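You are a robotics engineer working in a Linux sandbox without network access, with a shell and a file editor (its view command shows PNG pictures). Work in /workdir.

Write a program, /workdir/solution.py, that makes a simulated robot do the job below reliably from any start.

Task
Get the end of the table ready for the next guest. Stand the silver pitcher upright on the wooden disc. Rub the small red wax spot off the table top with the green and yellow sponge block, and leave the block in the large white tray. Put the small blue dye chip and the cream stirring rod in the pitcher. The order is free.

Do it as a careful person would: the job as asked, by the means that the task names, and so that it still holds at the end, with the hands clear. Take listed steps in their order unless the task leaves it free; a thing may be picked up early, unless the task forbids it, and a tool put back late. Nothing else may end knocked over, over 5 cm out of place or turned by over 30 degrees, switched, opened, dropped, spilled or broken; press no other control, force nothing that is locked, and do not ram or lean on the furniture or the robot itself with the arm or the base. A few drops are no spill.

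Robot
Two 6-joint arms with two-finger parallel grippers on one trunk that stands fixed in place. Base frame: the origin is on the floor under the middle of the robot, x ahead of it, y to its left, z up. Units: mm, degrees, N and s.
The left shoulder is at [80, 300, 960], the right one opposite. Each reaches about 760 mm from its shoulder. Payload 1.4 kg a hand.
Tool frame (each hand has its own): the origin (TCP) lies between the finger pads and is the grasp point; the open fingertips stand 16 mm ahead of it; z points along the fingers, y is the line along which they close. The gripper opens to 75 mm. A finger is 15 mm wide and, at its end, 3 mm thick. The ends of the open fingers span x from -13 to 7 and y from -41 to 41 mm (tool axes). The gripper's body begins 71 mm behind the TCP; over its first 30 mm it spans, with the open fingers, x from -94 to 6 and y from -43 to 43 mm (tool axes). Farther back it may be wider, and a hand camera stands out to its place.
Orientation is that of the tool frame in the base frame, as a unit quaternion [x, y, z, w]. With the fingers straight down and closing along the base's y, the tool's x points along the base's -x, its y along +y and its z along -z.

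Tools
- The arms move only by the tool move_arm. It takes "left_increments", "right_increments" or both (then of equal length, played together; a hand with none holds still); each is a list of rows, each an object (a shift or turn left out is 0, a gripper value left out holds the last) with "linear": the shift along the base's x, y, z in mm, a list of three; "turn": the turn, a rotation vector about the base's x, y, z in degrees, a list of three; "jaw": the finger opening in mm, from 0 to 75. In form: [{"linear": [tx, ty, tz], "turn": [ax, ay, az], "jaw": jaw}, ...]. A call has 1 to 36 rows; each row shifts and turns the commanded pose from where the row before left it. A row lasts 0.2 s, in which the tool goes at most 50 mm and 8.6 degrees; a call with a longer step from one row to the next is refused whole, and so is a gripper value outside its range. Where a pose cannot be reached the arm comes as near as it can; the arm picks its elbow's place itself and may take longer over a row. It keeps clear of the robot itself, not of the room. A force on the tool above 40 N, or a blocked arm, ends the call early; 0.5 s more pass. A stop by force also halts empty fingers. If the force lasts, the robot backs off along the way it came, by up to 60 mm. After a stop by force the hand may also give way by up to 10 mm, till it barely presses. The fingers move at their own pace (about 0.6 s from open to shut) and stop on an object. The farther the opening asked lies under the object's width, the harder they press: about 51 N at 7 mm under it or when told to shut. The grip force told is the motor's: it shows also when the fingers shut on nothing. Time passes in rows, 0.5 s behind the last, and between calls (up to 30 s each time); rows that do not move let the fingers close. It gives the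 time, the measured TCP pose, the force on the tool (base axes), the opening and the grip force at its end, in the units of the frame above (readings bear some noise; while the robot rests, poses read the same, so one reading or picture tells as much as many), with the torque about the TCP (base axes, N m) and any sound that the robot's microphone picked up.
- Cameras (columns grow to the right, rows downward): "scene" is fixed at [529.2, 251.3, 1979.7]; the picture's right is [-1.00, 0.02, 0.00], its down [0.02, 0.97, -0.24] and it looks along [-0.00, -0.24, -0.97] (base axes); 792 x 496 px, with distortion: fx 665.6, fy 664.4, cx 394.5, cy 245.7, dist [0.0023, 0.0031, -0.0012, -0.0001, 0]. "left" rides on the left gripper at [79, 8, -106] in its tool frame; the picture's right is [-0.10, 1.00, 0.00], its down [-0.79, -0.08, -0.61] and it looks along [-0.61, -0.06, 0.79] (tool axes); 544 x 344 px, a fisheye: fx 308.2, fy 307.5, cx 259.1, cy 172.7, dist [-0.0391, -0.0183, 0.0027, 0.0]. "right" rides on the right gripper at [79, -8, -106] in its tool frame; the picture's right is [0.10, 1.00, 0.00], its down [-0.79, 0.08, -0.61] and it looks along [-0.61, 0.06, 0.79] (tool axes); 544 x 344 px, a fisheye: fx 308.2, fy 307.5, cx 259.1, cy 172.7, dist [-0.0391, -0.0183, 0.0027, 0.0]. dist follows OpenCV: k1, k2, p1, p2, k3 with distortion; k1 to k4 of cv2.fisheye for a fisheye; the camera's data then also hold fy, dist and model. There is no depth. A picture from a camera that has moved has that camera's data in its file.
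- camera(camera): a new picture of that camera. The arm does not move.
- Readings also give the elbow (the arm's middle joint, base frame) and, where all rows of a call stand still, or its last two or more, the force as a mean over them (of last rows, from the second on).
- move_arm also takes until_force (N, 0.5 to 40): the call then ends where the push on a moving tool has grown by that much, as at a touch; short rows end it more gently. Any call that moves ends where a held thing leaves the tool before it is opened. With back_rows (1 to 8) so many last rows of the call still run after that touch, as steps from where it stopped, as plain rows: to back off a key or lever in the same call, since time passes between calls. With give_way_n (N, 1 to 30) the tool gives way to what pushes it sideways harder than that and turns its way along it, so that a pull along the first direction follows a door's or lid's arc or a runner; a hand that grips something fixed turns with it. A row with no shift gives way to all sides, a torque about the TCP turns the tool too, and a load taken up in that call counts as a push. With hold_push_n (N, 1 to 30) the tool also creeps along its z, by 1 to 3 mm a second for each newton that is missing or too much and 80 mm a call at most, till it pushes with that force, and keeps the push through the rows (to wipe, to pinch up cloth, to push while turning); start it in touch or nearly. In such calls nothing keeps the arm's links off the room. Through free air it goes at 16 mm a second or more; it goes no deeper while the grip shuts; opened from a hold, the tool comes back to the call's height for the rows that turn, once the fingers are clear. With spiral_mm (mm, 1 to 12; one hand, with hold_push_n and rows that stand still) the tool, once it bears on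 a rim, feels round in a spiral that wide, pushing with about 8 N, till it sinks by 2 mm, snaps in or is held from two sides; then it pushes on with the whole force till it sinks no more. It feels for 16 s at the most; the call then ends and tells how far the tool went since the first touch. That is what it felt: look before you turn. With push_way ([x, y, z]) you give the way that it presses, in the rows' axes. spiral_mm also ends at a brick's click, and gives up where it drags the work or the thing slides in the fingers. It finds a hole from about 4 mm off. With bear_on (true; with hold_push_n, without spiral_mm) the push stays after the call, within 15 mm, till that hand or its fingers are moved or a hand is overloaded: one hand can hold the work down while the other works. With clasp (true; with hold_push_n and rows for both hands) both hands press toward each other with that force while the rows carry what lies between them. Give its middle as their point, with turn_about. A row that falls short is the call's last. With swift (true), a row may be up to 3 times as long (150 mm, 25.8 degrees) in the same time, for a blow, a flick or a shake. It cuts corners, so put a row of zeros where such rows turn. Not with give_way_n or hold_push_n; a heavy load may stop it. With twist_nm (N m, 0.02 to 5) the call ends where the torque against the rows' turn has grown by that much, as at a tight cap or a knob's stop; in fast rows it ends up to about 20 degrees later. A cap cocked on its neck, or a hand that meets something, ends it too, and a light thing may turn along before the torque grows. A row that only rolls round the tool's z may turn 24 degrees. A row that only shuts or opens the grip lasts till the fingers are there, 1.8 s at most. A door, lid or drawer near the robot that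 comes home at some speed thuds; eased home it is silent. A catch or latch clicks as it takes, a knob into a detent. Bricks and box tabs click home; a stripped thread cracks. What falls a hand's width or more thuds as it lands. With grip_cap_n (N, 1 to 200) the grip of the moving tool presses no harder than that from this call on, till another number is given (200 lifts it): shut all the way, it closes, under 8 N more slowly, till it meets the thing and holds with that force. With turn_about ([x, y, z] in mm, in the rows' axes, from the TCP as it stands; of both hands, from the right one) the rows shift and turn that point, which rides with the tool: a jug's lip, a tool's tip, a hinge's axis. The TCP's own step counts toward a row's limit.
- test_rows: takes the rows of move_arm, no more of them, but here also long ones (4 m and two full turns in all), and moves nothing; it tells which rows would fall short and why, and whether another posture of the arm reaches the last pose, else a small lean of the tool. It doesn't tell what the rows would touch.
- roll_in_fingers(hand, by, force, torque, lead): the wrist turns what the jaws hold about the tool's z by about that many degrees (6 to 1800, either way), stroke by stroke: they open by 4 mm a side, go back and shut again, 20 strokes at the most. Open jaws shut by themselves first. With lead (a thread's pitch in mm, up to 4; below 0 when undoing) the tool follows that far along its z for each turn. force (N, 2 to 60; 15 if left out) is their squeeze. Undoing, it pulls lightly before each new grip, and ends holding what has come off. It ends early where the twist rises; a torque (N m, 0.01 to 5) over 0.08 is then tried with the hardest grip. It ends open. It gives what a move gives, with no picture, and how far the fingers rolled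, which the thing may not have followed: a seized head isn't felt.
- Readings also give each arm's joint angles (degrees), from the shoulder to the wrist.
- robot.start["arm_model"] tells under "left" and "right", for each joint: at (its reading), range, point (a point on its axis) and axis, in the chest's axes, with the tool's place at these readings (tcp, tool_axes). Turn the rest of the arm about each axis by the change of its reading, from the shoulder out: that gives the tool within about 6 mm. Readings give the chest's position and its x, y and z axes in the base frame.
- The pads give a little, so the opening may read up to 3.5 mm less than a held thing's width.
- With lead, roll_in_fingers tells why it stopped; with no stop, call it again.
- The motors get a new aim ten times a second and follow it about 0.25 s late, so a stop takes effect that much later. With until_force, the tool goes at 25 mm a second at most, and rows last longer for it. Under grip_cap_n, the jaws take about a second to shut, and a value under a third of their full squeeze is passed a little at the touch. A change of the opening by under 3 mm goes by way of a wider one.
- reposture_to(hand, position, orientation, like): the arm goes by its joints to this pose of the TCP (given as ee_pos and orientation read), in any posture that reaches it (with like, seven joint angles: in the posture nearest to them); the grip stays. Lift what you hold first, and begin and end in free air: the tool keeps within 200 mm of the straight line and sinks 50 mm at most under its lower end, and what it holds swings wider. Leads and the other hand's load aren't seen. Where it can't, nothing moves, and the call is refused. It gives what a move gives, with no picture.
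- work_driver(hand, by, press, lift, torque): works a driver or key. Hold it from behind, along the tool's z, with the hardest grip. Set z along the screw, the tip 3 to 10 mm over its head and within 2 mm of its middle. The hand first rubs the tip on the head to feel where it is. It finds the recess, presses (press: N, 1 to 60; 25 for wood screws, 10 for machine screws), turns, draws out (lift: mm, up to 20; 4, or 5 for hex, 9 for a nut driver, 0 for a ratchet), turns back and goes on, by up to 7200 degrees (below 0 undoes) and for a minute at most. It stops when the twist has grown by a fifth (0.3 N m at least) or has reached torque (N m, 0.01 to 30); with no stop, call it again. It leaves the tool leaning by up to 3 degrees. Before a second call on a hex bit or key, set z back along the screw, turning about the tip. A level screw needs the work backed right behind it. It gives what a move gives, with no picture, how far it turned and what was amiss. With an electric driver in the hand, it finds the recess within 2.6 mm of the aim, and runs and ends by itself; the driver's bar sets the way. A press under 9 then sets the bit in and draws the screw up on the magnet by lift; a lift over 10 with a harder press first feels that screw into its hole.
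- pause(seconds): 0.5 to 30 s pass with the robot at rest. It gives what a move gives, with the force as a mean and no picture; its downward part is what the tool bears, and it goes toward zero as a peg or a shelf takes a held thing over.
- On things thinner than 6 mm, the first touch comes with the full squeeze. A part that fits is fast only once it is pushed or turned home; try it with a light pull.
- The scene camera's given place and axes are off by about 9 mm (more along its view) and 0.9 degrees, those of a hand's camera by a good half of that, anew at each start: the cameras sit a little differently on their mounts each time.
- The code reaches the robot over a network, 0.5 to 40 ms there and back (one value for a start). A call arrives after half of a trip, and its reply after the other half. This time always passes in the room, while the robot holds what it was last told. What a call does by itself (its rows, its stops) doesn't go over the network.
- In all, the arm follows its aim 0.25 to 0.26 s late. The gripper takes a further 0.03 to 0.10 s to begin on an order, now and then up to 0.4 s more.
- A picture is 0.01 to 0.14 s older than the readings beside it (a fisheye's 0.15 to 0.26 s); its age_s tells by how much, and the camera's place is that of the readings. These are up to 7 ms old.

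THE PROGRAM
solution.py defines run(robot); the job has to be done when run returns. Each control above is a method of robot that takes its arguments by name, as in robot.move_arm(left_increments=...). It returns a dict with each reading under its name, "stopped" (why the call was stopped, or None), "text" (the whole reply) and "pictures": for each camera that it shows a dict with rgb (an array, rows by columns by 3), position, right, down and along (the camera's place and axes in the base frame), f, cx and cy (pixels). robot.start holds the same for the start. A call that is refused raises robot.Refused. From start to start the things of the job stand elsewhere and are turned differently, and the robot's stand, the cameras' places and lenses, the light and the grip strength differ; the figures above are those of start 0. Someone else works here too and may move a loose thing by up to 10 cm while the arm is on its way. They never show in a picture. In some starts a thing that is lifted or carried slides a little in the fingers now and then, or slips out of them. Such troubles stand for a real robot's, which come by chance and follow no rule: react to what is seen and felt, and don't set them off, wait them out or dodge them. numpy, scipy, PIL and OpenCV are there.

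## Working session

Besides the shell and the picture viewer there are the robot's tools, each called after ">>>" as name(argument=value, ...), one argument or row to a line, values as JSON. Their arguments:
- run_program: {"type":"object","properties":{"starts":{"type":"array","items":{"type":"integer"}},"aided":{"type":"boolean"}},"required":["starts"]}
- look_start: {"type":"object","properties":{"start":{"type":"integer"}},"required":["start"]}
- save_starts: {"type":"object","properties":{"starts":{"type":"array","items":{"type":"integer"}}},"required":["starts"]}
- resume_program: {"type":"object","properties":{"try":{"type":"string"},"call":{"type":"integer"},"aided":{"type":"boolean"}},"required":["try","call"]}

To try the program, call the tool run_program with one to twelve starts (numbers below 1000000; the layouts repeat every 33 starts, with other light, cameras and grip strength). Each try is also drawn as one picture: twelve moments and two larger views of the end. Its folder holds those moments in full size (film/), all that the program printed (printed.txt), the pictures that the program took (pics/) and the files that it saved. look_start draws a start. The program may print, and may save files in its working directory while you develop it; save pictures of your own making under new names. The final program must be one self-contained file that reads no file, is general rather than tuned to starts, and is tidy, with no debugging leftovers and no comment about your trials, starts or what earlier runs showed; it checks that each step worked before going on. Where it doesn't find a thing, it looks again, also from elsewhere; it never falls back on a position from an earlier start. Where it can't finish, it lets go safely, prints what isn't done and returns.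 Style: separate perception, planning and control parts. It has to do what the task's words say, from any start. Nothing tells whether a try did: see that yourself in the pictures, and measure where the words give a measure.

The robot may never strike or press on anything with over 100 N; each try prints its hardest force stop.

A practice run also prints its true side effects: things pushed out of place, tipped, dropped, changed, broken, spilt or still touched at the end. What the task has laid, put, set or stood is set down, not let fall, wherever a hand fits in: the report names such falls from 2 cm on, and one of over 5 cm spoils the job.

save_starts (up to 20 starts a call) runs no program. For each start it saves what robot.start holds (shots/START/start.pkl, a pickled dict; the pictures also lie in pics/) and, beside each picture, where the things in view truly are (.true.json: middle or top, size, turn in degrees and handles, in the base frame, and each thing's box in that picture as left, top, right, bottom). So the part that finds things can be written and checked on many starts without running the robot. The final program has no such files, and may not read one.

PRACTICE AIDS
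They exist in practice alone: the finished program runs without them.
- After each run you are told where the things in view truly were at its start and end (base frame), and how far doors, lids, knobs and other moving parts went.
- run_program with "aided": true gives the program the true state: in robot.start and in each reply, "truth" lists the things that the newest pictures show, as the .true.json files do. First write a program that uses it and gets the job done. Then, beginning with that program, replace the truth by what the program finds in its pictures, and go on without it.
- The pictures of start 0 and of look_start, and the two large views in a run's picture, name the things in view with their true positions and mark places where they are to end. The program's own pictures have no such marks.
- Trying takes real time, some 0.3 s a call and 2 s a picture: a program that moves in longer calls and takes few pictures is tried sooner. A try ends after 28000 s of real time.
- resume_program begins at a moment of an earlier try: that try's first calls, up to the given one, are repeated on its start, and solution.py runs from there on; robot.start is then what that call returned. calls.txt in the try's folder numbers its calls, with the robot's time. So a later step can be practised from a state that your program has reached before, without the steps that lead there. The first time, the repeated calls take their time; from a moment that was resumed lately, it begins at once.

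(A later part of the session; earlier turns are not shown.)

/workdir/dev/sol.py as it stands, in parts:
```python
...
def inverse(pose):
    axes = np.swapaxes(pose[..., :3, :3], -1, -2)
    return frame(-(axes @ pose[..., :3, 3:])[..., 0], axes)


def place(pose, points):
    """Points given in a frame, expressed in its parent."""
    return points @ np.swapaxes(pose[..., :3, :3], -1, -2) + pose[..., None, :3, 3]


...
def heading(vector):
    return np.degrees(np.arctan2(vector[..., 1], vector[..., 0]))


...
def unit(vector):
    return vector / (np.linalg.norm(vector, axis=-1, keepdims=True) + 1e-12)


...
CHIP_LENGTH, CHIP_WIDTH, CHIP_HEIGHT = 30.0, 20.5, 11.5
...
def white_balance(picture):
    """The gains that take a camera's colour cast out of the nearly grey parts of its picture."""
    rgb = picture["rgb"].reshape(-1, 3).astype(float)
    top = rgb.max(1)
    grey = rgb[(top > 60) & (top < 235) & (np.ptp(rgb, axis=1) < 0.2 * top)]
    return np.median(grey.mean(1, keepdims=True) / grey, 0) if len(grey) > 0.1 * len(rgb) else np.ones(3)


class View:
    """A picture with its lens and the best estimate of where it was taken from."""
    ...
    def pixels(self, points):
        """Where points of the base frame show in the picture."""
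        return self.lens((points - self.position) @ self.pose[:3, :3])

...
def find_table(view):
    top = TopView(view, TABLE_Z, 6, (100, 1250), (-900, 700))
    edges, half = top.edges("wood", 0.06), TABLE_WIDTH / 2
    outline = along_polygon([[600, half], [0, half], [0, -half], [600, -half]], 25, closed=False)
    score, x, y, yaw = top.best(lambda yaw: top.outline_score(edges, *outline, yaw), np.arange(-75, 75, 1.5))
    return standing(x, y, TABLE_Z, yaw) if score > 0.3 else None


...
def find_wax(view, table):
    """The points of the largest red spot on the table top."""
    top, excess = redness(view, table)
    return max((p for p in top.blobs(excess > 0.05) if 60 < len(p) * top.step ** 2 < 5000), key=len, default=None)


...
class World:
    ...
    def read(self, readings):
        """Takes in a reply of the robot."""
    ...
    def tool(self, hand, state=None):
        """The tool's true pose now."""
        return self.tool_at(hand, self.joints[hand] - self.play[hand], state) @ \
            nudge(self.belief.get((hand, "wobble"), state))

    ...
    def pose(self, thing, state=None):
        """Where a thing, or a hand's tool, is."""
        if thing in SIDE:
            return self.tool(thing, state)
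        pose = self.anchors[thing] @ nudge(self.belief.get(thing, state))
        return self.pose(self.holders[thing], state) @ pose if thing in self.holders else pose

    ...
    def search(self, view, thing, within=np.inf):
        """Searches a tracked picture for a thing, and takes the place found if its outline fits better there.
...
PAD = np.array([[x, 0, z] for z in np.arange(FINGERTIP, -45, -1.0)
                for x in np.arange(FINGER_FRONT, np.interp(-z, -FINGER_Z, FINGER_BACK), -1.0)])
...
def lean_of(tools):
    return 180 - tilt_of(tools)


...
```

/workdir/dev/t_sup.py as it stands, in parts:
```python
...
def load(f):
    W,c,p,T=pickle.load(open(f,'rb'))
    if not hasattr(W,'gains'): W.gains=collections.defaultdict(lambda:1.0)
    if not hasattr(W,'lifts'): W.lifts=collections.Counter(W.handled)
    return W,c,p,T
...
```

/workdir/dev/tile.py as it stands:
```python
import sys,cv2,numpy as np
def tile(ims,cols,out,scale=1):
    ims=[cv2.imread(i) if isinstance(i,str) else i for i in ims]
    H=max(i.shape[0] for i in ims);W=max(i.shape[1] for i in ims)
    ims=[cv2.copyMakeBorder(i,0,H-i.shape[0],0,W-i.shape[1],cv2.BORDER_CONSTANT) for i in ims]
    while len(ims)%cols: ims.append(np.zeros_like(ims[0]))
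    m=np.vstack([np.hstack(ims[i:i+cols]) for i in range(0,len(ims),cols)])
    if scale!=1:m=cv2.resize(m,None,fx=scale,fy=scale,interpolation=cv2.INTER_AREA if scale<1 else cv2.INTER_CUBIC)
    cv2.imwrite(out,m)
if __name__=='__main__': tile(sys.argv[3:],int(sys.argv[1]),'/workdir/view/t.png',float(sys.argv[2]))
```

View /workdir/view/t.png

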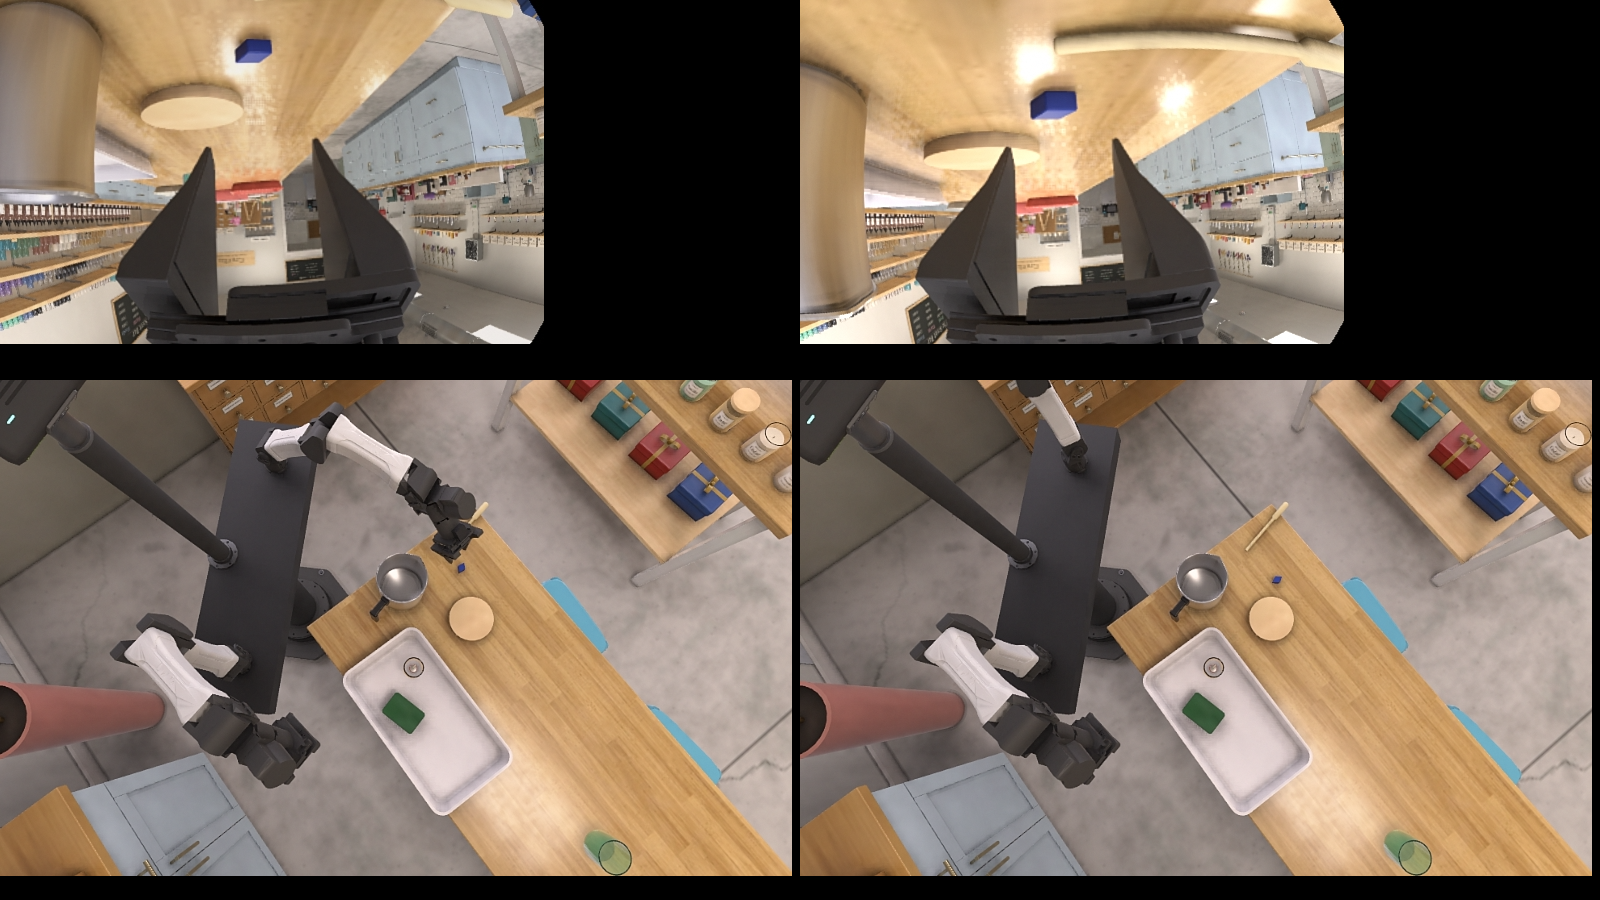

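```bash
cd /workdir; cp solution.py dev/final_v8.py; cp dev/wrapper.py solution.py; cat dev/rec.py; sed -n 110,279p parts/p0_base.py
```

```text
from dbg import *
import copy,traceback,glob,os
class Rec:
    """dev wrapper: records calls"""
    def __init__(s,r): s.r=r;s.start=r.start;s.Refused=r.Refused;s.log=[];s.job=None;s.truth=None;s.n=0;s.pic=None
    def move_arm(s,**k):
        rep=s.r.move_arm(**k);s.n+=1;h='left' if 'left_increments' in k else 'right';a=s.job.arms[h]
        s.log.append(dict(n=s.n,h=h,rows=len(k[h+'_increments']),first=k[h+'_increments'][0],last=k[h+'_increments'][-1]=={},aim=a.aim.copy(),wanted=a.wanted.copy(),lead=a.lead.copy(),trim=a.trim.copy(),lt=None if a.load_trim is None else a.load_trim.copy(),force=a.force.copy(),lever=a.lever.copy(),held=s.job.world.held(h),rep={x:v for x,v in rep.items() if x not in('pictures','truth')}))
        extra=[l for l in rep['text'].split('\n') if l and ('out of reach' in l or not l.startswith(('clock','left','right','chest','stops so far','stopped in')))]
        if extra or rep['stopped']: s.job.say(f'   #{s.n} NOTE',rep['stopped'],' / '.join(extra)[:200])
        return rep
    def camera(s,**k):
        rep=s.r.camera(**k);s.n+=1;s.truth=rep.get('truth');s.pic=rep['pictures'][k['camera']];return rep
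    def __getattr__(s,n): return getattr(s.r,n)
CAP=850
KEY=dict(pitcher='pitcher',disc='lid',tray='tray',chip='chip',rod='rod',sponge='sponge',jar='jar')
MID=dict(pitcher=(27.5,0,56),disc=(0,0,7),tray=(0,0,20),chip=(0,0,6),rod=(0,0,7),sponge=(0,0,16),jar=(0,0,25))
def errs(R,W,names=None):
    o=[]
    for th in names or KEY:
        for t in R.truth or []:
            if KEY[th] in t['name'] and th in W.anchors and not (th=='chip' and W.holders.get(th)=='pitcher'):
                e=place(W.pose(th),np.array([MID[th]],float))[0]-t['centre'];o.append(f"{th[:3]}({e[0]:.0f},{e[1]:.0f},{e[2]:.0f})"+(f"tilt {tilt_of(W.pose(th)):.0f}/{t.get('tilt')}" if th in W.holders and th in('pitcher','sponge') else ''))
    return ' '.join(o)
def d(t): 
    return f"{t.thing}>{'wax>'*(len(t.stations)>1)}{t.stations[-1].base} {t.cost:.1f}"+(f" {t.hand[0]}/{lean_of(t.grip):.0f}"+(f'+{t.tip}' if t.tip else '')+('H' if t.thing=='pitcher' and np.hypot(*t.grip[:2,3])>85 else '') if t.hand else '')
class DJob(Job):
    def __init__(s,robot):
        R=Rec(robot);R.job=s;super().__init__(R);s.k=0;s.hist=[];s.brief=[];s.last={};s.free=set()
    def say(s,*a):
        t=' '.join(map(str,a));print(t);s.brief.append(t)
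    def view(s,c):
        v=super().view(c);s.k+=1;W=copy.copy(s.world);W.readings={k:x for k,x in W.readings.items() if k not in('pictures','truth')}
        pickle.dump((W,c,s.robot.pic,s.robot.truth),open(f'w{s.k:03d}.pkl','wb'))
        for t in s.robot.truth or []:
            n=t['name'];p=np.array(t['centre'])
            if n in s.last and np.linalg.norm(p-s.last[n])>4 and n not in s.free and not any(KEY.get(x,x) in n for x in s.moving): s.say(f'   !! {n} moved',s.last[n],'->',p,f'before look {s.k}')
            s.last[n]=p;s.free.discard(n)
        for n in s.last:
            if any(KEY.get(x,x) in n for x in list(s.moving)+[k for k,h in s.world.holders.items() if h=='pitcher']): s.free.add(n)
        return v
    moving=()
    def look(s,c):
        v=super().look(c);W=s.world;cv2.imwrite(f'o{s.k:03d}_{c}.jpg',overlay(W,v));print(f'  {s.k} #{s.robot.n} t{W.readings["clock"]:.0f}',c,sup(v),'|',errs(s.robot,W))
        for th,h in W.holders.items():
            if h in SIDE: print('     held',th,W.opening(h),W.readings[h+'_finger_force'],W.belief.get(th))
        return v
    def attempt(s,t):
        if s.world.readings['clock']>CAP: raise Trouble('time cap')
        s.say(f'STEP #{s.robot.n} t{s.world.readings["clock"]:.0f}',d(t));s.load=s.planner().load(t.thing);s.moving=[];super().attempt(t);W=s.world
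        s.say('   after:',errs(s.robot,W),'inside',W.seen_inside,'wax',None if W.wax is None else len(W.wax),'offdisc %.0f'%flat_distance(W.pose('pitcher'),W.pose('disc')) if t.stations[-1].base=='disc' and 'pitcher' in W.anchors else '')
    def approach(s,t):
        super().approach(t);s.moving=s.load+(['wick'] if t.thing=='tray' else []);tgt=s.world.pose(t.thing)@t.grip;print('     grip err',(inverse(tgt)@s.world.tool(t.hand))[:3,3],'%.1f'%gap_between(tgt,s.world.tool(t.hand))[1],'force',s.world.force(t.hand))
    def notice_moves(s,h,t):
        r=super().notice_moves(h,t)
        if r[0] or r[1]: s.say('   NOTICED',t,r,'look',s.k,errs(s.robot,s.world))
        return r
    def recover(s,h):
        s.say('   RECOVER',f'#{s.robot.n}',sys.exc_info()[1]);super().recover(h)
def run(robot):
    import sol,builtins
    J=DJob(robot);sol.Job=lambda r:J;out=open('full.txt','w',buffering=1);real=sys.stdout;sys.stdout=out
    try: sol.run(robot)
    except Exception: J.say(traceback.format_exc()[-700:])
    finally:
        sys.stdout=real;out.close();pickle.dump(J.robot.log,open('log.pkl','wb'))
        print('\n'.join(l for l in J.brief if not l.startswith('   after')));print(open('full.txt').read().split('\n')[-2], 't=%.0f'%J.world.readings['clock'],'cpu %.0f'%time.process_time())
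def tilt_of(pose):
    return np.degrees(np.arccos(np.clip(pose[..., 2, 2], -1, 1)))


def flat_distance(a, b):
    return np.linalg.norm(a[..., :2, 3] - b[..., :2, 3], axis=-1)


UPPER_ARM = np.array([0.0, 0.0, 264.0])
FOREARM = np.array([245.0, 0.0, 60.0])
WRIST_DROP = 74.0
WRIST_TO_TCP = np.array([44.0, 0.0, 166.3])
FINGERS_DOWN = np.diag([-1.0, 1.0, -1.0])
JOINT_LOW = np.array([-148.0, -88.0, 2.0, -88.0, 2.0, -118.0])
JOINT_HIGH = np.array([173.0, 118.0, 175.0, 88.0, 178.0, 118.0])
STRAIGHT_ELBOW = np.degrees(np.arctan2(FOREARM[2], FOREARM[0]))
FULL_OPENING = 75.0
FINGERTIP = 16.0


def arm_base(hand):
    return np.array([60.0, 300.0 * SIDE[hand], 960.0])


def arm_chain(hand, joints):
    """The tool's frame, and a point on each joint's axis with the axis itself."""
    q, s = np.asarray(joints, float), SIDE[hand]
    axes = turn(2, -s * q[..., 0])
    pitch_axis = axes[..., 1]
    shoulder = arm_base(hand) + 20.0 * axes[..., 0]
    axes = axes @ turn(1, q[..., 1])
    elbow = shoulder + axes @ UPPER_ARM
    axes = axes @ turn(1, q[..., 2] - 90)
    knuckle = elbow + axes @ FOREARM
    axes = axes @ turn(1, q[..., 3] - 90)
    wrist = knuckle - WRIST_DROP * axes[..., 2]
    swing_axis = s * axes[..., 0]
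    axes = axes @ turn(0, s * (q[..., 4] - 90)) @ turn(2, s * q[..., 5]) @ FINGERS_DOWN
    points = np.stack([arm_base(hand) + 0 * wrist, shoulder, elbow, knuckle, wrist, wrist], -2)
    spin = np.stack([-s * UP + 0 * wrist, pitch_axis, pitch_axis, pitch_axis, swing_axis, -s * axes[..., 2]], -2)
    return frame(wrist + axes @ WRIST_TO_TCP, axes), points, spin


def tool_pose(hand, joints):
    return arm_chain(hand, joints)[0]


def joints_for(hand, pose):
    """The elbow-up joint angles that put the tool at a pose; NaN where it is too far away."""
    s, axes = SIDE[hand], pose[..., :3, :3]
    wrist = pose[..., :3, 3] - axes @ WRIST_TO_TCP - arm_base(hand)
    yaw = heading(wrist)
    m = turn(2, -yaw) @ axes @ FINGERS_DOWN
    pitch = np.arctan2(m[..., 0, 2], m[..., 2, 2])
    swing = np.degrees(np.arcsin(np.clip(-m[..., 1, 2], -1, 1)))
    roll = np.degrees(np.arctan2(m[..., 1, 0], m[..., 1, 1]))
    out = np.hypot(wrist[..., 0], wrist[..., 1]) - 20.0 + WRIST_DROP * np.sin(pitch)
    up = wrist[..., 2] + WRIST_DROP * np.cos(pitch)
    a, b = np.linalg.norm(UPPER_ARM), np.linalg.norm(FOREARM)
    cosine = (out ** 2 + up ** 2 - a * a - b * b) / (2 * a * b)
    bend = np.arccos(np.where(np.abs(cosine) <= 1, cosine, np.nan))
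    shoulder = np.degrees(np.arctan2(out, up) - np.arctan2(b * np.sin(bend), a + b * np.cos(bend)))
    elbow = np.degrees(bend) + STRAIGHT_ELBOW
    return np.stack([-s * yaw, shoulder, elbow, np.degrees(pitch) - shoulder - elbow + 180,
                     90 + s * swing, s * roll], -1)


def aimed_tool(hand, position, pitch, roll=0.0, swing=0.0):
    """A tool pose whose fingers lean outward, away from the arm's base, by pitch."""
    position = np.asarray(position, float)
    axes = turn(2, heading(position - arm_base(hand))) @ turn(1, -np.asarray(pitch)) @ turn(0, swing)
    return frame(position, axes @ turn(2, roll) @ FINGERS_DOWN)


def ring(length, width, corner, z, count=4):
    """The outline of a rounded rectangle at a height, anticlockwise."""
    points = []
    for quarter, (sx, sy) in enumerate([(1, 1), (-1, 1), (-1, -1), (1, -1)]):
        for angle in (quarter + np.linspace(0, 1, count)) * np.pi / 2:
            points.append([sx * (length / 2 - corner) + corner * np.cos(angle),
                           sy * (width / 2 - corner) + corner * np.sin(angle), z])
    return np.array(points)


def circle(radius, z, count=48):
    angle = np.arange(count) * 2 * np.pi / count
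    return np.stack([radius * np.cos(angle), radius * np.sin(angle), np.full(count, float(z))], 1)


def box(*ranges):
    """Every combination of the values in some ranges."""
    return np.array(list(itertools.product(*ranges)), float)


def rod_axis(xs):
    return np.array([[x, 0, ROD_AXIS_Z + ROD_SLOPE * x] for x in xs])


def leaning_rod(tip_x, gap):
    """The rod in the pitcher's frame, with its thin end on the floor and its knob a gap above the rim at +x."""
    tip = np.stack(np.broadcast_arrays(tip_x, 0, 3 + ROD_THIN + gap / 2), -1)
    to_rim = np.array([PITCHER_RADIUS, 0, PITCHER_HEIGHT]) - tip
    rise = np.arctan2(to_rim[..., 2], to_rim[..., 0]) + np.arcsin((ROD_THICK + gap) / np.linalg.norm(to_rim, axis=-1))
    return frame(tip, turn(1, -np.degrees(rise - ROD_SLOPE))) @ frame(-rod_axis([-ROD_HALF + ROD_THIN])[0])


def rod_piece(xs, radii):
    return np.vstack([circle(radius, 0, 12)[:, [2, 0, 1]] + point for point, radius in zip(rod_axis(xs), radii)])


# Each thing's frame lies under its middle, on what it stands on.  The table's is the middle of its near
# edge with x along its length; x points to the pitcher's handle and to the rod's thick end.
TABLE_Z, TABLE_WIDTH, TABLE_LENGTH, TABLE_THICKNESS = 900.0, 576.0, 1600.0, 30.0
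TRAY_LENGTH, TRAY_WIDTH, TRAY_HEIGHT, TRAY_FLOOR, TRAY_SLOPE = 422.0, 236.0, 40.0, 4.0, 17.0
PITCHER_RADIUS, PITCHER_LIP, PITCHER_HEIGHT = 59.5, 62.0, 112.0
HANDLE_X, HANDLE_Z, HANDLE_HALF_WIDTH = (106.5, 117.5), (23.0, 100.5), 10.0
DISC_RADIUS, DISC_HEIGHT = 60.0, 14.0
SPONGE_LENGTH, SPONGE_WIDTH, SPONGE_HEIGHT = 90.0, 60.0, 32.0
CHIP_LENGTH, CHIP_WIDTH, CHIP_HEIGHT = 30.0, 20.5, 11.5
ROD_HALF, ROD_NECK, ROD_THIN, ROD_THICK, ROD_AXIS_Z, ROD_SLOPE = 90.0, 33.0, 4.0, 8.0, 7.0, 0.033
JAR_RADIUS, JAR_HEIGHT, WICK_RADIUS, WICK_HEIGHT = 26.0, 50.0, 20.0, 122.0
WAX_RADIUS = 25.0
MASSES = {"tray": 0.6, "pitcher": 0.3, "jar": 0.2}

CHIP_FACE = np.array([[1, 0, 0], [0, 1, 0], [-1, 0, 0], [0, -1, 0]]) * [CHIP_LENGTH / 2, CHIP_WIDTH / 2, 0]

# The convex pieces of each thing, as their corner points.
PIECES = {
    "table": {"table": box((0, TABLE_LENGTH), (-TABLE_WIDTH / 2, TABLE_WIDTH / 2), (0,))},
    "tray": {"tray": np.vstack([ring(TRAY_LENGTH + 3, TRAY_WIDTH + 5, 30, TRAY_HEIGHT),
                                ring(TRAY_LENGTH + 3, TRAY_WIDTH + 5, 30, TRAY_HEIGHT - 4),
                                ring(TRAY_LENGTH - 2 * TRAY_SLOPE, TRAY_WIDTH - 2 * TRAY_SLOPE, 15, 1)])},
    "pitcher": {"body": np.vstack([circle(PITCHER_RADIUS, 3), circle(PITCHER_LIP, PITCHER_HEIGHT)]),
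                "grip": box(HANDLE_X, (-HANDLE_HALF_WIDTH, HANDLE_HALF_WIDTH), HANDLE_Z),
                "bar": box((PITCHER_RADIUS, HANDLE_X[1]), (-HANDLE_HALF_WIDTH, HANDLE_HALF_WIDTH),
                           (HANDLE_Z[1] - 12, HANDLE_Z[1]))},
    "disc": {"disc": np.vstack([circle(DISC_RADIUS, 3), circle(DISC_RADIUS, DISC_HEIGHT)])},
    "sponge": {"scourer": np.vstack([ring(SPONGE_LENGTH + 1, SPONGE_WIDTH + 1, 7, z) for z in (25, SPONGE_HEIGHT)]),
               "foam": np.vstack([ring(SPONGE_LENGTH, SPONGE_WIDTH, 8, z) for z in (0, 25)])},
    "chip": {"chip": np.vstack([CHIP_FACE, CHIP_FACE + [0, 0, CHIP_HEIGHT]])},
    "rod": {"shaft": rod_piece((-ROD_HALF, 3 - ROD_HALF, ROD_NECK), (2, ROD_THIN, ROD_THIN)),
            "knob": rod_piece((ROD_NECK - 1, ROD_NECK + 4, ROD_HALF - 2, ROD_HALF),
                              (ROD_THIN, ROD_THICK, ROD_THICK, 6))},
    "jar": {"jar": np.vstack([circle(JAR_RADIUS, 0, 16), circle(JAR_RADIUS, JAR_HEIGHT, 16)])},
}

# A finger's sections along the tool's z: how far it reaches toward -x, and how thick it is.
FINGER_Z = np.array([16.0, 8.0, 0.0, -10.0, -20.0, -30.0, -40.0, -50.0, -65.0])
FINGER_BACK = np.array([-9.0, -15.0, -22.0, -31.0, -40.0, -51.0, -67.0, -96.0, -97.0])
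FINGER_THICKNESS = np.array([3.0, 4.5, 6.0, 8.0, 12.0, 16.0, 20.0, 25.0, 26.0])
FINGER_FRONT = 6.0


def finger_points(opening, side):
    """Points on one finger's surface, in the tool's frame."""
    return (FINGER + [0, opening / 2, 0]) * [1, side, 1]


def finger_section(z):
    back, thickness = (np.interp(-z, -FINGER_Z, values) for values in (FINGER_BACK, FINGER_THICKNESS))
    return box(np.linspace(back, FINGER_FRONT, int((FINGER_FRONT - back) / (6 if z > -25 else 11)) + 2),
               (0, thickness), (z,))


FINGER = np.vstack([finger_section(z) for z in (16, 11, 6, 0, -6, -12, -19, -26, -34, -42, -50, -60)])
PALM = np.vstack([box(np.linspace(-94, 6, 9), np.linspace(-43, 43, 8), (-71,)),
                  box(np.linspace(-94, 6, 7), (-43, 43), (-86, -100)), box((-94, 6), (-22, 0, 22), (-86, -100))])
MOTORS = np.vstack([circle(radius, z, 10) + [-44, 0, 0] for radius, z in ((30, -115), (34, -140), (38, -180))])
CAMERA_ARM = np.vstack([box((10, 25, 40, 55), (-8, 8), (-106,)), box((70, 102), (-20, 0, 20), (-114,)),
                        box((86,), (-20, 0, 20), (-98, -130))])
```

>>> run_program(
  starts=[50011,50002],
  aided=true,
)

```text
start 50011: the program ran to its end; ended at 342 s after 188 calls; force stops 0; side effects: none; picture: runs/034_start50011/film.png
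truly, at the start (base frame, mm): pouring pitcher middle [627.0, -497.0, 960.0], turned -127.0 degrees; large wooden lid middle [677.0, -111.0, 907.0], turned 41.0 degrees; sponge middle [340.0, -194.0, 916.0]; work tray middle [581.0, -385.0, 920.0], turned -137.0 degrees; dye chip middle [637.0, 28.0, 906.0], turned 69.0 degrees; stirring rod middle [640.0, 149.0, 907.0], turned 135.0 degrees; extra long wick middle [536.0, -263.0, 968.0], turned -137.0 degrees; votive jar middle [536.0, -263.0, 929.0], turned -137.0 degrees
truly, at the end (base frame, mm): pouring pitcher middle [652.0, -102.0, 970.0], turned 158.0 degrees; large wooden lid middle [677.0, -111.0, 907.0], turned 41.0 degrees; sponge middle [523.0, -378.0, 920.0]; work tray middle [583.0, -384.0, 920.0], turned -137.0 degrees; dye chip middle [671.0, -144.0, 924.0], turned 120.0 degrees; stirring rod middle [685.0, -115.0, 984.0], turned 4.0 degrees; extra long wick middle [537.0, -262.0, 968.0], turned -137.0 degrees; votive jar middle [537.0, -262.0, 929.0], turned -137.0 degrees
STEP #14 t28 sponge>wax>tray 0.4 r/20
STEP #49 t94 pitcher>table 0.6 r/48+10
STEP #79 t151 chip>pitcher 3.4 l/45
   RECOVER #89 the grip missed
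STEP #94 t185 rod>pitcher 2.1 l/38
STEP #127 t242 chip>pitcher 9.7 l/49
STEP #156 t292 pitcher>disc 0.0 r/62H
The job is done. t=342 cpu 60

start 50002: the program ran to its end; ended at 498 s after 238 calls; force stops 0; side effects: none; picture: runs/034_start50002/film.png
truly, at the start (base frame, mm): pouring pitcher middle [760.0, -267.0, 960.0], turned -175.0 degrees; large wooden lid middle [575.0, 207.0, 907.0], turned 103.0 degrees; sponge middle [492.0, -266.0, 916.0]; work tray middle [812.0, -157.0, 920.0], turned 175.0 degrees; dye chip middle [600.0, 87.0, 906.0], turned 54.0 degrees; stirring rod middle [447.0, 207.0, 907.0], turned 180.0 degrees
truly, at the end (base frame, mm): pouring pitcher middle [549.0, 204.0, 970.0], turned -171.0 degrees; large wooden lid middle [575.0, 207.0, 907.0], turned 103.0 degrees; sponge middle [755.0, -289.0, 920.0]; work tray middle [804.0, -161.0, 920.0], turned 176.0 degrees; dye chip middle [599.0, 196.0, 924.0], turned 114.0 degrees; stirring rod middle [571.0, 201.0, 985.0], turned -61.0 degrees
STEP #14 t29 sponge>wax>table 0.4 r/20
STEP #46 t90 pitcher>table 0.0 r/62H
STEP #74 t155 chip>pitcher 2.0 l/36
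   !! dye chip moved [600.  87. 906.] -> [520. 123. 906.] before look 26
   NOTICED chip (['chip'], False) look 27 pit(-9,3,-0) dis(-7,3,-0) tra(-13,3,0) chi(-7,1,0) rod(-7,4,0) spo(-12,4,-0) jar(-9,3,0)
   RECOVER #81 the chip has been moved
STEP #86 t195 chip>pitcher 0.5 l/30
STEP #115 t248 pitcher>disc 0.0 l/48
STEP #146 t303 rod>pitcher 0.5 l/27
STEP #173 t356 tray>table 2.5 r/39
STEP #195 t424 sponge>tray 1.5 r/38
STEP #221 t467 tray>table 1.0 r/39
The job is done. t=498 cpu 133
```

```bash
cd /workdir; grep -v "NOTE None" runs/034_start50011/full.txt | sed -n '/STEP #79/,/STEP #94/p;/STEP #127/,/STEP #156/p' | cut -c1-260; cd dev; python3 lg.py 034_start50011 84 93; cat lg.py; cat dbg.py | head -40; cat t_sup.py | head -30
```

```text
STEP #79 t151 chip>pitcher 3.4 l/45
  26 #82 t165 left tabl 21/24 tray 6/15 pitc 39/46 disc 28/28 chip 32/33 rod 7/13 | pit(-1,6,-0) dis(-0,7,-1) tra(-0,8,0) chi(-1,8,0) rod(-3,10,0) spo(1,4,0) jar(2,6,-0)
  27 #83 t165 scene tabl 59/67 tray 58/64 pitc 51/56 disc 37/37 spon 34/34 chip 14/14 rod 10/17 | pit(-1,6,-0) dis(-0,7,-1) tra(0,8,0) chi(-1,8,0) rod(-2,9,0) spo(1,4,0) jar(2,5,-0)
  28 #85 t167 left tabl 22/23 tray 6/20 pitc 30/34 disc 24/24 chip 33/33 rod 63/73 | pit(-1,6,-0) dis(-1,7,-1) tra(-0,7,0) chi(-1,8,0) rod(-3,9,0) spo(1,4,0) jar(1,5,-0)
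  29 #86 t167 scene tabl 58/67 tray 60/64 pitc 51/56 disc 37/37 spon 34/34 chip 14/14 rod 16/18 | pit(-1,6,-0) dis(-1,7,-1) tra(-0,7,0) chi(-1,8,0) rod(-3,9,0) spo(1,4,0) jar(2,5,-0)
     grip err [-1.2 -0.1 -1.5] 0.3 force [-8.4  4.1 -1. ]
With the chip: the grip missed.
   RECOVER #89 the grip missed
  30 #94 t185 scene tabl 68/76 tray 62/64 pitc 52/56 disc 37/37 spon 34/34 chip 0/14 rod 48/52 | pit(-1,6,-0) dis(-1,7,-1) tra(0,7,0) chi(-31,33,0) rod(-3,9,0) spo(1,4,0) jar(2,5,-0)
   after: pit(-1,6,-0) dis(-1,7,-1) tra(0,7,0) chi(-1,9,-0) rod(-3,9,0) spo(1,4,0) jar(2,5,0) inside set() wax 0 
STEP #94 t185 rod>pitcher 2.1 l/38
STEP #127 t242 chip>pitcher 9.7 l/49
  42 #130 t251 left tabl 37/38 tray 8/15 pitc 30/38 disc 36/36 chip 36/36 | pit(-2,6,-0) dis(-2,8,-1) tra(0,7,0) chi(-2,9,0) rod(0,12,2) spo(1,5,0) jar(0,5,-0)
  43 #131 t251 scene tabl 63/69 tray 64/64 pitc 50/54 disc 37/37 spon 34/34 chip 14/14 rod 10/10 | pit(-2,6,-0) dis(-2,8,-1) tra(0,7,0) chi(-2,9,0) rod(0,12,2) spo(1,5,0) jar(0,5,-0)
  44 #133 t253 left tabl 37/38 tray 7/15 pitc 30/38 disc 33/35 chip 36/36 | pit(-2,6,-0) dis(-2,8,-1) tra(0,7,0) chi(-2,8,0) rod(1,12,2) spo(1,5,0) jar(0,5,-0)
  45 #134 t253 scene tabl 64/69 tray 64/64 pitc 50/54 disc 37/37 spon 34/34 chip 14/14 rod 9/9 | pit(-2,5,-0) dis(-2,8,-1) tra(0,7,0) chi(-2,8,0) rod(1,12,2) spo(1,5,0) jar(0,5,0)
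     grip err [-0.6  0.4 -0.7] 0.2 force [-9.8  5.  -2. ]
  46 #143 t270 left tabl 30/31 pitc 9/20 disc 32/36 chip 15/18 rod 12/33 | pit(-1,6,-0) dis(-1,7,-1) tra(1,7,0) chi(-8,8,0) rod(1,12,2) spo(1,5,0) jar(1,5,0)
     held chip 17.2 26.1 [0. 0. 0. 0. 0. 0.]
  47 #144 t270 scene tabl 62/67 tray 64/64 pitc 48/52 disc 37/37 spon 34/34 rod 3/5 | pit(-1,5,-0) dis(-2,7,-1) tra(1,7,0) chi(-9,9,0) rod(1,12,2) spo(1,5,0) jar(1,5,0)
     held chip 17.2 26.1 [0. 0. 0. 0. 0. 0.]
  48 #146 t275 left tabl 15/15 tray 8/14 pitc 67/82 chip 15/18 rod 10/22 | pit(-1,6,-0) dis(-1,7,-1) tra(0,7,0) chi(-6,9,-3) rod(1,12,2) spo(1,5,0) jar(0,5,-0)
     held chip 17.2 26.8 [0. 0. 0. 0. 0. 0.]
  49 #147 t275 scene tabl 65/70 tray 64/64 pitc 37/41 disc 37/37 spon 34/34 rod 7/8 | pit(-1,6,-0) dis(-1,7,-1) tra(0,7,0) chi(-6,9,-3) rod(1,12,2) spo(1,5,0) jar(0,5,-0)
     held chip 17.2 26.8 [0. 0. 0. 0. 0. 0.]
  50 #154 t286 left tabl 14/14 tray 9/14 pitc 63/84 rod 9/20 | pit(-1,6,-0) dis(-2,7,-1) tra(0,7,0) rod(1,12,1) spo(1,5,0) jar(0,5,-0)
  51 #156 t292 scene tabl 71/76 tray 64/64 pitc 49/53 disc 37/37 spon 34/34 rod 14/15 | pit(-1,6,-0) dis(-2,7,-1) tra(0,7,0) rod(1,12,1) spo(1,5,0) jar(0,5,-0)
   after: pit(-1,6,-0) dis(-2,7,-1) tra(0,7,0) rod(1,12,1) spo(1,5,0) jar(0,5,0) inside {'rod', 'chip'} wax 0 
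STEP #156 t292 pitcher>disc 0.0 r/62H
84 l t167.2 rows 5  pos [607.5  51.7 960.7] aim [ 586.5   67.2 1014. ] F [-5.8, 2.5, -0.8] op 49.8 0.0 lean 48.1 
87 l t170.2 rows 7  pos [621.2  37.3 945.1] aim [609.8  48.3 957.5] F [-1.6, 0.8, -0.6] op 49.8 0.0 lean 48.6 
88 l t172.2 rows 7  pos [630.   27.5 928.8] aim [621.   34.3 940.6] F [-8.4, 4.1, -1.0] op 49.8 0.0 lean 48.1 
89 l t175.3 rows 4  pos [630.3  27.6 927.8] aim [630.   25.3 922.4] F [2.6, 0.1, 1.6] op 0.0 31.2 lean 48.1 
90 l t176.4 rows 3  pos [630.3  27.6 927.8] aim [629.7  26.6 926.8] F [2.2, -0.2, 0.8] op 0.0 31.1 lean 48.1 
91 l t178.0 rows 4  pos [631.   27.1 929.3] aim [629.7  26.6 926.8] F [3.5, -0.4, 1.1] op 42.3 0.0 lean 48.3 
92 l t180.5 rows 10  pos [617.9  36.9 970.3] aim [629.7  26.5 926.1] F [6.2, -2.4, 0.5] op 42.3 0.2 lean 48.2 
93 l t185.3 rows 21  pos [ 299.7  450.4 1101.2] aim [617.3  38.5 977.7] F [0.8, -0.3, -1.5] op 42.3 0.1 lean 25.3 
from dbg import *
L=pickle.load(open(f'/workdir/runs/{sys.argv[1]}/log.pkl','rb'))
for e in L:
    if int(sys.argv[2])<=e['n']<=int(sys.argv[3]):
        r=e['rep'];h=e['h'];print(e['n'],h[0],'t%.1f'%r['clock'],'rows',e['rows'],e['first'].get('jaw',''),'pos',np.array(r[h+'_ee_pos']),'aim',e['aim'][:3,3],'F',r[h+'_force'],'op',r[h+'_opening'],r[h+'_finger_force'],'lean %.1f'%(180-tilt_of(frame(axes=Rotation.from_quat(r[h+'_orientation']).as_matrix()))),r['stopped'] or '')
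import sys,pickle,time;sys.path.insert(0,'/workdir/dev')
from sol import *
from tdet import truth
from tile import tile
np.set_printoptions(precision=1,suppress=True,linewidth=190)
def overlay(W,v,k=1.5):
    im=cv2.resize(v.rgb[:,:,::-1],None,fx=k,fy=k,interpolation=cv2.INTER_CUBIC)
    hid=cv2.resize(v.hidden,im.shape[1::-1]);im[hid>0]=im[hid>0]*.8+[40,0,0]
    poses=W.poses()
    for th,pose in poses.items():
        for pc in PIECES[th]:
            if pc=='foam':continue
            p,n=outline_points(v,pose,th,pc)
            if not len(p):continue
            ok=unobstructed(v,place(pose,p),(th,pc),poses);px=v.pixels(place(pose,p))
            off=find_edges(v,px,n,pc,4) if pc in EDGE_CUES else np.full(len(p),np.nan)
            for u,o,f in zip(px,ok,off):
                if o: cv2.circle(im,tuple(((u+.5)*k).astype(int)),1,(0,255,0) if abs(f)<2 else (0,0,255),-1)
    return im
def sup(v): return ' '.join(f'{k[:4]} {a}/{b}' for k,(a,b) in v.support.items())
from dbg import *
import glob,collections,sol
from rec import KEY,MID
def load(f):
    W,c,p,T=pickle.load(open(f,'rb'))
    if not hasattr(W,'gains'): W.gains=collections.defaultdict(lambda:1.0)
    if not hasattr(W,'lifts'): W.lifts=collections.Counter(W.handled)
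    return W,c,p,T
if __name__=='__main__':
  fs=sorted(glob.glob('/workdir/runs/01[23]*/w*.pkl'))[::9]
  for dl,dw,lip in eval(sys.argv[1]):
    PIECES['tray']['tray']=np.vstack([ring(TRAY_LENGTH+dl,TRAY_WIDTH+dw,30,40),ring(TRAY_LENGTH+dl,TRAY_WIDTH+dw,30,40-lip),ring(TRAY_LENGTH-34,TRAY_WIDTH-34,15,1)])
    tot=collections.defaultdict(lambda:np.zeros(2))
    for f in fs:
        W,c,p,T=load(f)
        if 'tray' not in W.anchors or 'tray' in W.holders: continue
        v=W.view(c,p);W.belief.loosen('tray',(3,3,0,0,0,.3));W.fit_things(v,[t for t in W.anchors if W.is_tracked(t)])
        tot[c=='scene']+=v.support.get('tray',(0,0))
    print(dl,dw,lip,{k:round(a/b,3) for k,(a,b) in tot.items()},flush=True)
```

```bash
cd /workdir; for f in runs/02[4-9]_*/full.txt runs/03[0-2]_*/full.txt runs/034*/full.txt; do awk -v f=$f '/^STEP/{c=($4 ~ /^chip/); s=$0} c&&/grip err/{g=$0; printf "%s %s |%s", substr(f,6,16), s, g; pend=1; next} pend&&/RECOVER/{printf " **%s\n",$0; pend=0} pend&&/held chip/{printf " held %s\n",$3; pend=0} pend&&/^STEP/{printf "\n"; pend=0}' $f; done | sed 's/STEP #[0-9]* t[0-9]* //; s/ *grip err//; s/_start/ /; s/chip>//' | cut -c1-150 > /tmp/chips.txt; wc -l /tmp/chips.txt; grep -c '\*\*' /tmp/chips.txt; grep '\*\*' /tmp/chips.txt; grep -o 'held [0-9.]*' /tmp/chips.txt | awk '{print int($2)}' | sort -n | uniq -c
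```

```text
74 /tmp/chips.txt
2
032 42046/f pitcher 4.3 l/45+10 | [-0.6 -0.3 -1.2] 0.0 force [-6.5  2.4 -0.4] **   RECOVER #135 the grip missed
034 50011/f pitcher 3.4 l/45 | [-1.2 -0.1 -1.5] 0.3 force [-8.4  4.1 -1. ] **   RECOVER #89 the grip missed
      4 16
     62 17
      2 19
      1 20
      3 29
```

```bash
cd /workdir/dev; cat > t_chip.py <<'E'
from t_sup import *
import re,os
rows=[]
for f in sorted(glob.glob('/workdir/runs/0[23]*/full.txt')):
    d=os.path.dirname(f)
    if int(d.split('/')[-1][:3])<int(sys.argv[1]): continue
    L=open(f).read().split('\n');log=pickle.load(open(d+'/log.pkl','rb')) if os.path.exists(d+'/log.pkl') else None
    if log is None: continue
    step=None;last=None
    for i,l in enumerate(L):
        if l.startswith('STEP'): step=l
        m=re.match(r'  (\d+) #(\d+) t',l)
        if m: last=(int(m[1]),int(m[2]),l)
        if 'grip err' in l and ' chip>' in step:
            try: W,c,p,T=load(f'{d}/w{last[0]:03d}.pkl')
            except Exception as e: continue
            g=[e for e in log if e['n']>last[1] and e['rep'][e['h']+'_finger_force']>10][0];h=g['h']
            W.read(g['rep']);tool=W.tool(h);chip=W.pose('chip');G=inverse(chip)@tool
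            yaw=heading(G[:3,1])%180
            pad=place(G,PAD);low=pad[pad[:,2]<CHIP_HEIGHT];fw=unit(G[:3,2]*[1,1,0]);
            if lean_of(G)<8: fw=unit(G[:3,0]*[1,1,0])
            a=low@fw if len(low) else np.zeros(1)
            e0=re.search(r'chi\(([^)]*)\)',last[2]);nx=next((x for x in L[i+1:] if re.match(r'  \d+ #',x) and 'chi(' in x),'');e1=re.search(r'chi\(([^)]*)\)',nx)
            sh=np.linalg.norm(np.array(eval(e1[1]))-eval(e0[1])) if e0 and e1 else -1
            rows.append((min(yaw,180-yaw),f"{d[14:17]} {d[23:]:6s} yaw {min(yaw,180-yaw):3.0f} lean {lean_of(G):2.0f} cam{'up' if G[2,0]>0 else 'dn'} low {pad[:,2].min():4.1f} pad {a.min():5.1f}..{a.max():4.1f} op {g['rep'][h+'_opening']:4.1f} shift {sh:3.0f}"))
for r in sorted(rows): print(r[1])
E
python3 t_chip.py 24
```

```text
029 42025  yaw  15 lean 45 camdn low  1.7 pad -10.1.. 8.3 op 29.6 shift   3
028 42013  yaw  15 lean 49 camdn low  2.3 pad  -8.3..10.1 op 29.6 shift   4
034 50011  yaw  15 lean 45 camdn low  2.0 pad -10.5.. 7.9 op  0.0 shift  39
032 42058  yaw  15 lean 45 camdn low  2.4 pad  -9.6.. 7.4 op 29.4 shift   2
029 42028  yaw  35 lean 45 camdn low  2.3 pad  -8.5.. 9.2 op 17.1 shift   7
026 41000  yaw  35 lean 30 camup low  2.3 pad -20.5..17.7 op 17.3 shift   3
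029 42032  yaw  35 lean 41 camdn low  2.2 pad -10.9.. 7.5 op 17.6 shift   4
028 42016  yaw  35 lean 36 camdn low  5.1 pad  -5.4.. 6.8 op 17.4 shift   1
032 42046  yaw  35 lean 49 camdn low  1.2 pad  -9.7..10.1 op 17.2 shift   2
024 40029  yaw  35 lean 22 camdn low  2.5 pad  -9.7.. 7.8 op 16.9 shift   1
027 42005  yaw  45 lean 12 camdn low  2.4 pad  -8.2..10.2 op 17.2 shift   1
026 41019  yaw  45 lean 30 camup low  3.9 pad -15.2..16.2 op 17.4 shift   1
034 50011  yaw  45 lean 50 camdn low  3.6 pad  -6.3.. 9.3 op 17.2 shift   6
024 26561  yaw  45 lean 12 camdn low  0.7 pad -10.2.. 9.5 op 17.3 shift   1
032 42055  yaw  45 lean 49 camdn low  3.6 pad  -6.7.. 8.9 op 17.1 shift   1
027 42007  yaw  45 lean 36 camdn low  2.8 pad  -9.5.. 7.7 op 17.1 shift   4
026 41003  yaw  45 lean  0 camdn low  3.6 pad -10.4.. 9.6 op 17.2 shift   4
027 42004  yaw  45 lean 12 camdn low  2.0 pad  -8.3..10.1 op 17.4 shift   2
028 42022  yaw  45 lean 53 camdn low  5.1 pad  -4.4.. 8.4 op 17.0 shift   3
027 42009  yaw  45 lean 22 camdn low  0.4 pad -11.4.. 7.3 op 17.5 shift   3
032 42028  yaw  45 lean 45 camdn low  1.3 pad -10.0.. 9.8 op 17.1 shift   5
024 33124  yaw  54 lean 12 camdn low  3.8 pad  -9.2.. 8.3 op 17.2 shift   2
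027 42006  yaw  55 lean 41 camdn low  0.6 pad -10.5.. 9.3 op 17.4 shift   1
029 42027  yaw  55 lean 30 camdn low  1.2 pad  -9.6.. 8.7 op 17.0 shift   1
029 42024  yaw  55 lean 22 camdn low  0.1 pad -12.9.. 6.4 op 17.4 shift   2
026 41015  yaw  55 lean 12 camdn low  1.1 pad  -7.9..11.5 op 17.6 shift   3
024 40131  yaw  55 lean  0 camdn low  2.4 pad -11.6.. 9.4 op 17.2 shift   3
034 50002  yaw  55 lean 30 camdn low  1.7 pad  -9.6.. 8.8 op 17.1 shift   2
026 24511  yaw  55 lean 12 camdn low  4.6 pad  -9.5.. 8.0 op 17.2 shift   4
024 40063  yaw  55 lean 12 camdn low  1.1 pad  -8.2..11.2 op 17.3 shift   2
028 42020  yaw  55 lean 22 camdn low  2.0 pad -10.2.. 8.2 op 17.5 shift   1
028 42012  yaw  55 lean  0 camdn low  2.9 pad  -8.6..11.4 op 17.2 shift   5
026 40131  yaw  55 lean 12 camdn low  0.8 pad  -9.3..10.1 op 17.2 shift   1
028 42017  yaw  55 lean 22 camdn low  2.4 pad  -9.5.. 7.9 op 17.0 shift   1
029 42021  yaw  55 lean 12 camdn low  2.7 pad  -9.0.. 9.5 op 17.7 shift   4
024 40097  yaw  55 lean 12 camdn low  1.8 pad -10.2.. 8.3 op 17.2 shift   2
028 42018  yaw  55 lean 30 camdn low  0.9 pad -10.6.. 8.3 op 17.5 shift   1
027 42011  yaw  55 lean 12 camdn low  1.2 pad  -9.6.. 9.8 op 17.1 shift   1
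027 42010  yaw  55 lean 12 camdn low  2.2 pad  -8.0..10.5 op 17.3 shift   2
032 42015  yaw  55 lean 36 camdn low -0.3 pad -10.4.. 9.6 op 17.5 shift   3
029 42026  yaw  55 lean 30 camup low  2.6 pad -19.5..15.9 op 17.3 shift   2
027 42001  yaw  55 lean 12 camdn low  2.9 pad -10.0.. 7.7 op 17.1 shift   2
026 40203  yaw  55 lean 31 camdn low  9.8 pad  -1.5.. 1.6 op 17.3 shift   2
032 42081  yaw  55 lean 36 camdn low -0.2 pad -10.5.. 9.5 op 16.9 shift   1
032 42039  yaw  55 lean 41 camdn low  0.4 pad -10.2.. 9.6 op 17.2 shift   2
032 42021  yaw  55 lean 12 camdn low  1.2 pad  -8.4..11.0 op 17.5 shift   4
027 42002  yaw  55 lean 41 camdn low  4.2 pad  -7.0.. 7.2 op 16.9 shift   2
029 42015  yaw  55 lean 36 camdn low  2.2 pad  -8.8.. 9.0 op 17.2 shift   4
028 42021  yaw  55 lean 12 camdn low  4.1 pad  -8.8.. 8.7 op 17.4 shift   5
024 40203  yaw  55 lean 31 camdn low  8.9 pad  -3.4.. 2.4 op 17.3 shift   2
024 40166  yaw  65 lean  1 camup low  1.4 pad -12.1..10.0 op 17.8 shift   2
028 42019  yaw  65 lean 22 camup low  1.9 pad -17.8..12.9 op 17.3 shift   5
032 42033  yaw  65 lean 22 camdn low  3.2 pad  -9.3.. 7.8 op 17.4 shift   3
032 42062  yaw  65 lean 41 camdn low  1.3 pad  -9.2.. 9.9 op 17.2 shift   4
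032 42060  yaw  65 lean 30 camdn low  2.2 pad  -8.1.. 9.4 op 17.6 shift   2
029 42030  yaw  65 lean 22 camup low  0.9 pad -18.1..14.2 op 17.6 shift   2
029 42019  yaw  65 lean 22 camup low  3.7 pad -12.4..14.3 op 17.5 shift   2
027 42003  yaw  65 lean 22 camdn low  3.0 pad  -8.9.. 8.6 op 17.3 shift   1
024 23487  yaw  65 lean 36 camdn low  0.3 pad -12.2.. 7.2 op 17.3 shift   2
026 41024  yaw  65 lean  0 camdn low  1.2 pad -12.2.. 9.8 op 17.5 shift   2
032 42048  yaw  65 lean 41 camdn low  0.9 pad -10.3.. 9.6 op 17.0 shift   2
028 42014  yaw  65 lean  0 camup low  1.6 pad -11.2.. 9.8 op 17.1 shift   3
032 42033  yaw  65 lean 36 camdn low -1.0 pad -11.5.. 9.3 op 17.6 shift   4
029 42029  yaw  65 lean 41 camdn low  2.1 pad -10.4.. 8.0 op 17.3 shift   2
027 42000  yaw  65 lean 36 camdn low  2.1 pad  -8.5.. 9.3 op 17.1 shift   1
026 21439  yaw  65 lean 29 camdn low -0.3 pad -14.0.. 5.7 op 17.6 shift   4
026 41011  yaw  65 lean 37 camdn low  5.9 pad  -4.9.. 5.9 op 17.4 shift   1
026 41007  yaw  65 lean 22 camup low  2.1 pad -16.7..14.0 op 17.4 shift   4
026 41029  yaw  65 lean 22 camup low  3.8 pad -12.9..13.9 op 17.6 shift   3
028 42023  yaw  75 lean 22 camdn low  2.2 pad -10.8.. 7.6 op 19.8 shift   2
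029 42031  yaw  75 lean 30 camdn low  2.4 pad  -9.2.. 8.3 op 20.0 shift   1
024 33220  yaw  75 lean 30 camdn low  2.4 pad  -9.0.. 8.5 op 19.9 shift   2
028 42015  yaw  75 lean 36 camdn low  2.1 pad  -9.5.. 8.3 op 19.8 shift   1
032 42046  yaw  79 lean 38 camdn low -4.1 pad -11.0.. 3.8 op 15.1 shift  28
```

```bash
cd /workdir; cat > dev/waxview.py <<'E'
import sys,glob,json,numpy as np,cv2
sys.path.insert(0,'/workdir/dev')
from sol import *
def pic(f):
    j=json.load(open(f[:-4]+'.json'));j['rgb']=cv2.imread(f)[:,:,::-1].copy();return j
tiles=[]
for d in sorted(glob.glob(f'/workdir/runs/{sys.argv[1]}_start*')):
    fs=sorted(glob.glob(d+'/pics/*_scene.png'));a,b=pic(fs[1]),pic(fs[-1])
    v=View(a,white_balance(a));v.pose=v.given;t=find_table(v);w=find_wax(v,t);u=v.pixels(w).mean(0).astype(int)
    cs=[]
    for p in (a,b):
        im=cv2.copyMakeBorder(p['rgb'][:,:,::-1],40,40,40,40,0);c=cv2.resize(im[u[1]+10:u[1]+70,u[0]+10:u[0]+70],None,fx=3,fy=3,interpolation=cv2.INTER_CUBIC);cs.append(c)
    c=np.hstack(cs);cv2.putText(c,d.split('start')[-1],(4,16),0,.55,(0,0,0),2);tiles.append(cv2.copyMakeBorder(c,3,3,3,3,0))
while len(tiles)%3: tiles.append(tiles[0]*0)
cv2.imwrite('/workdir/view/t.png',np.vstack([np.hstack(tiles[i:i+3]) for i in range(0,len(tiles),3)]))
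E
python3 dev/waxview.py 033; grep -h -A2 '!!' runs/0[123]*/full.txt | grep '!!' | python3 -c "
import sys,re,numpy as np
seen=set()
for l in sys.stdin:
    m=re.match(r'\s*!! (.*) moved \[(.*)\] -> \[(.*)\]',l);a,b=[np.array(x.split(),float) for x in m.groups()[1:]]
    k=(m[1],*np.round(b/3))
    if np.linalg.norm(a-b)<25 or k in seen or abs(a[2]-b[2])>3: continue
    seen.add(k);r=lambda p:min(np.hypot(p[0]-60,p[1]-s*300) for s in (1,-1))
    print(f'{m[1]:18s} by {np.linalg.norm(a-b):4.0f} reach {r(a):4.0f} -> {r(b):4.0f}')
" | sort
```

```text
dye chip           by   53 reach  471 ->  501
dye chip           by   55 reach  639 ->  663
dye chip           by   57 reach  591 ->  617
dye chip           by   59 reach  461 ->  403
dye chip           by   61 reach  639 ->  629
dye chip           by   72 reach  427 ->  392
dye chip           by   75 reach  416 ->  460
dye chip           by   82 reach  593 ->  518
dye chip           by   84 reach  648 ->  648
dye chip           by   88 reach  580 ->  493
dye chip           by   91 reach  376 ->  467
dye chip           by   92 reach  416 ->  492
extra long wick    by   92 reach  532 ->  624
extra long wick    by  195 reach  356 ->  546
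extra long wick    by  205 reach  555 ->  356
large wooden lid   by   41 reach  670 ->  688
large wooden lid   by   82 reach  644 ->  670
pouring pitcher    by   53 reach  305 ->  357
pouring pitcher    by   68 reach  416 ->  451
pouring pitcher    by   69 reach  373 ->  442
pouring pitcher    by   77 reach  359 ->  434
sponge             by   68 reach  562 ->  630
votive jar         by   91 reach  533 ->  624
votive jar         by  195 reach  356 ->  546
votive jar         by  250 reach  853 ->  630
work tray          by   73 reach  630 ->  702
```

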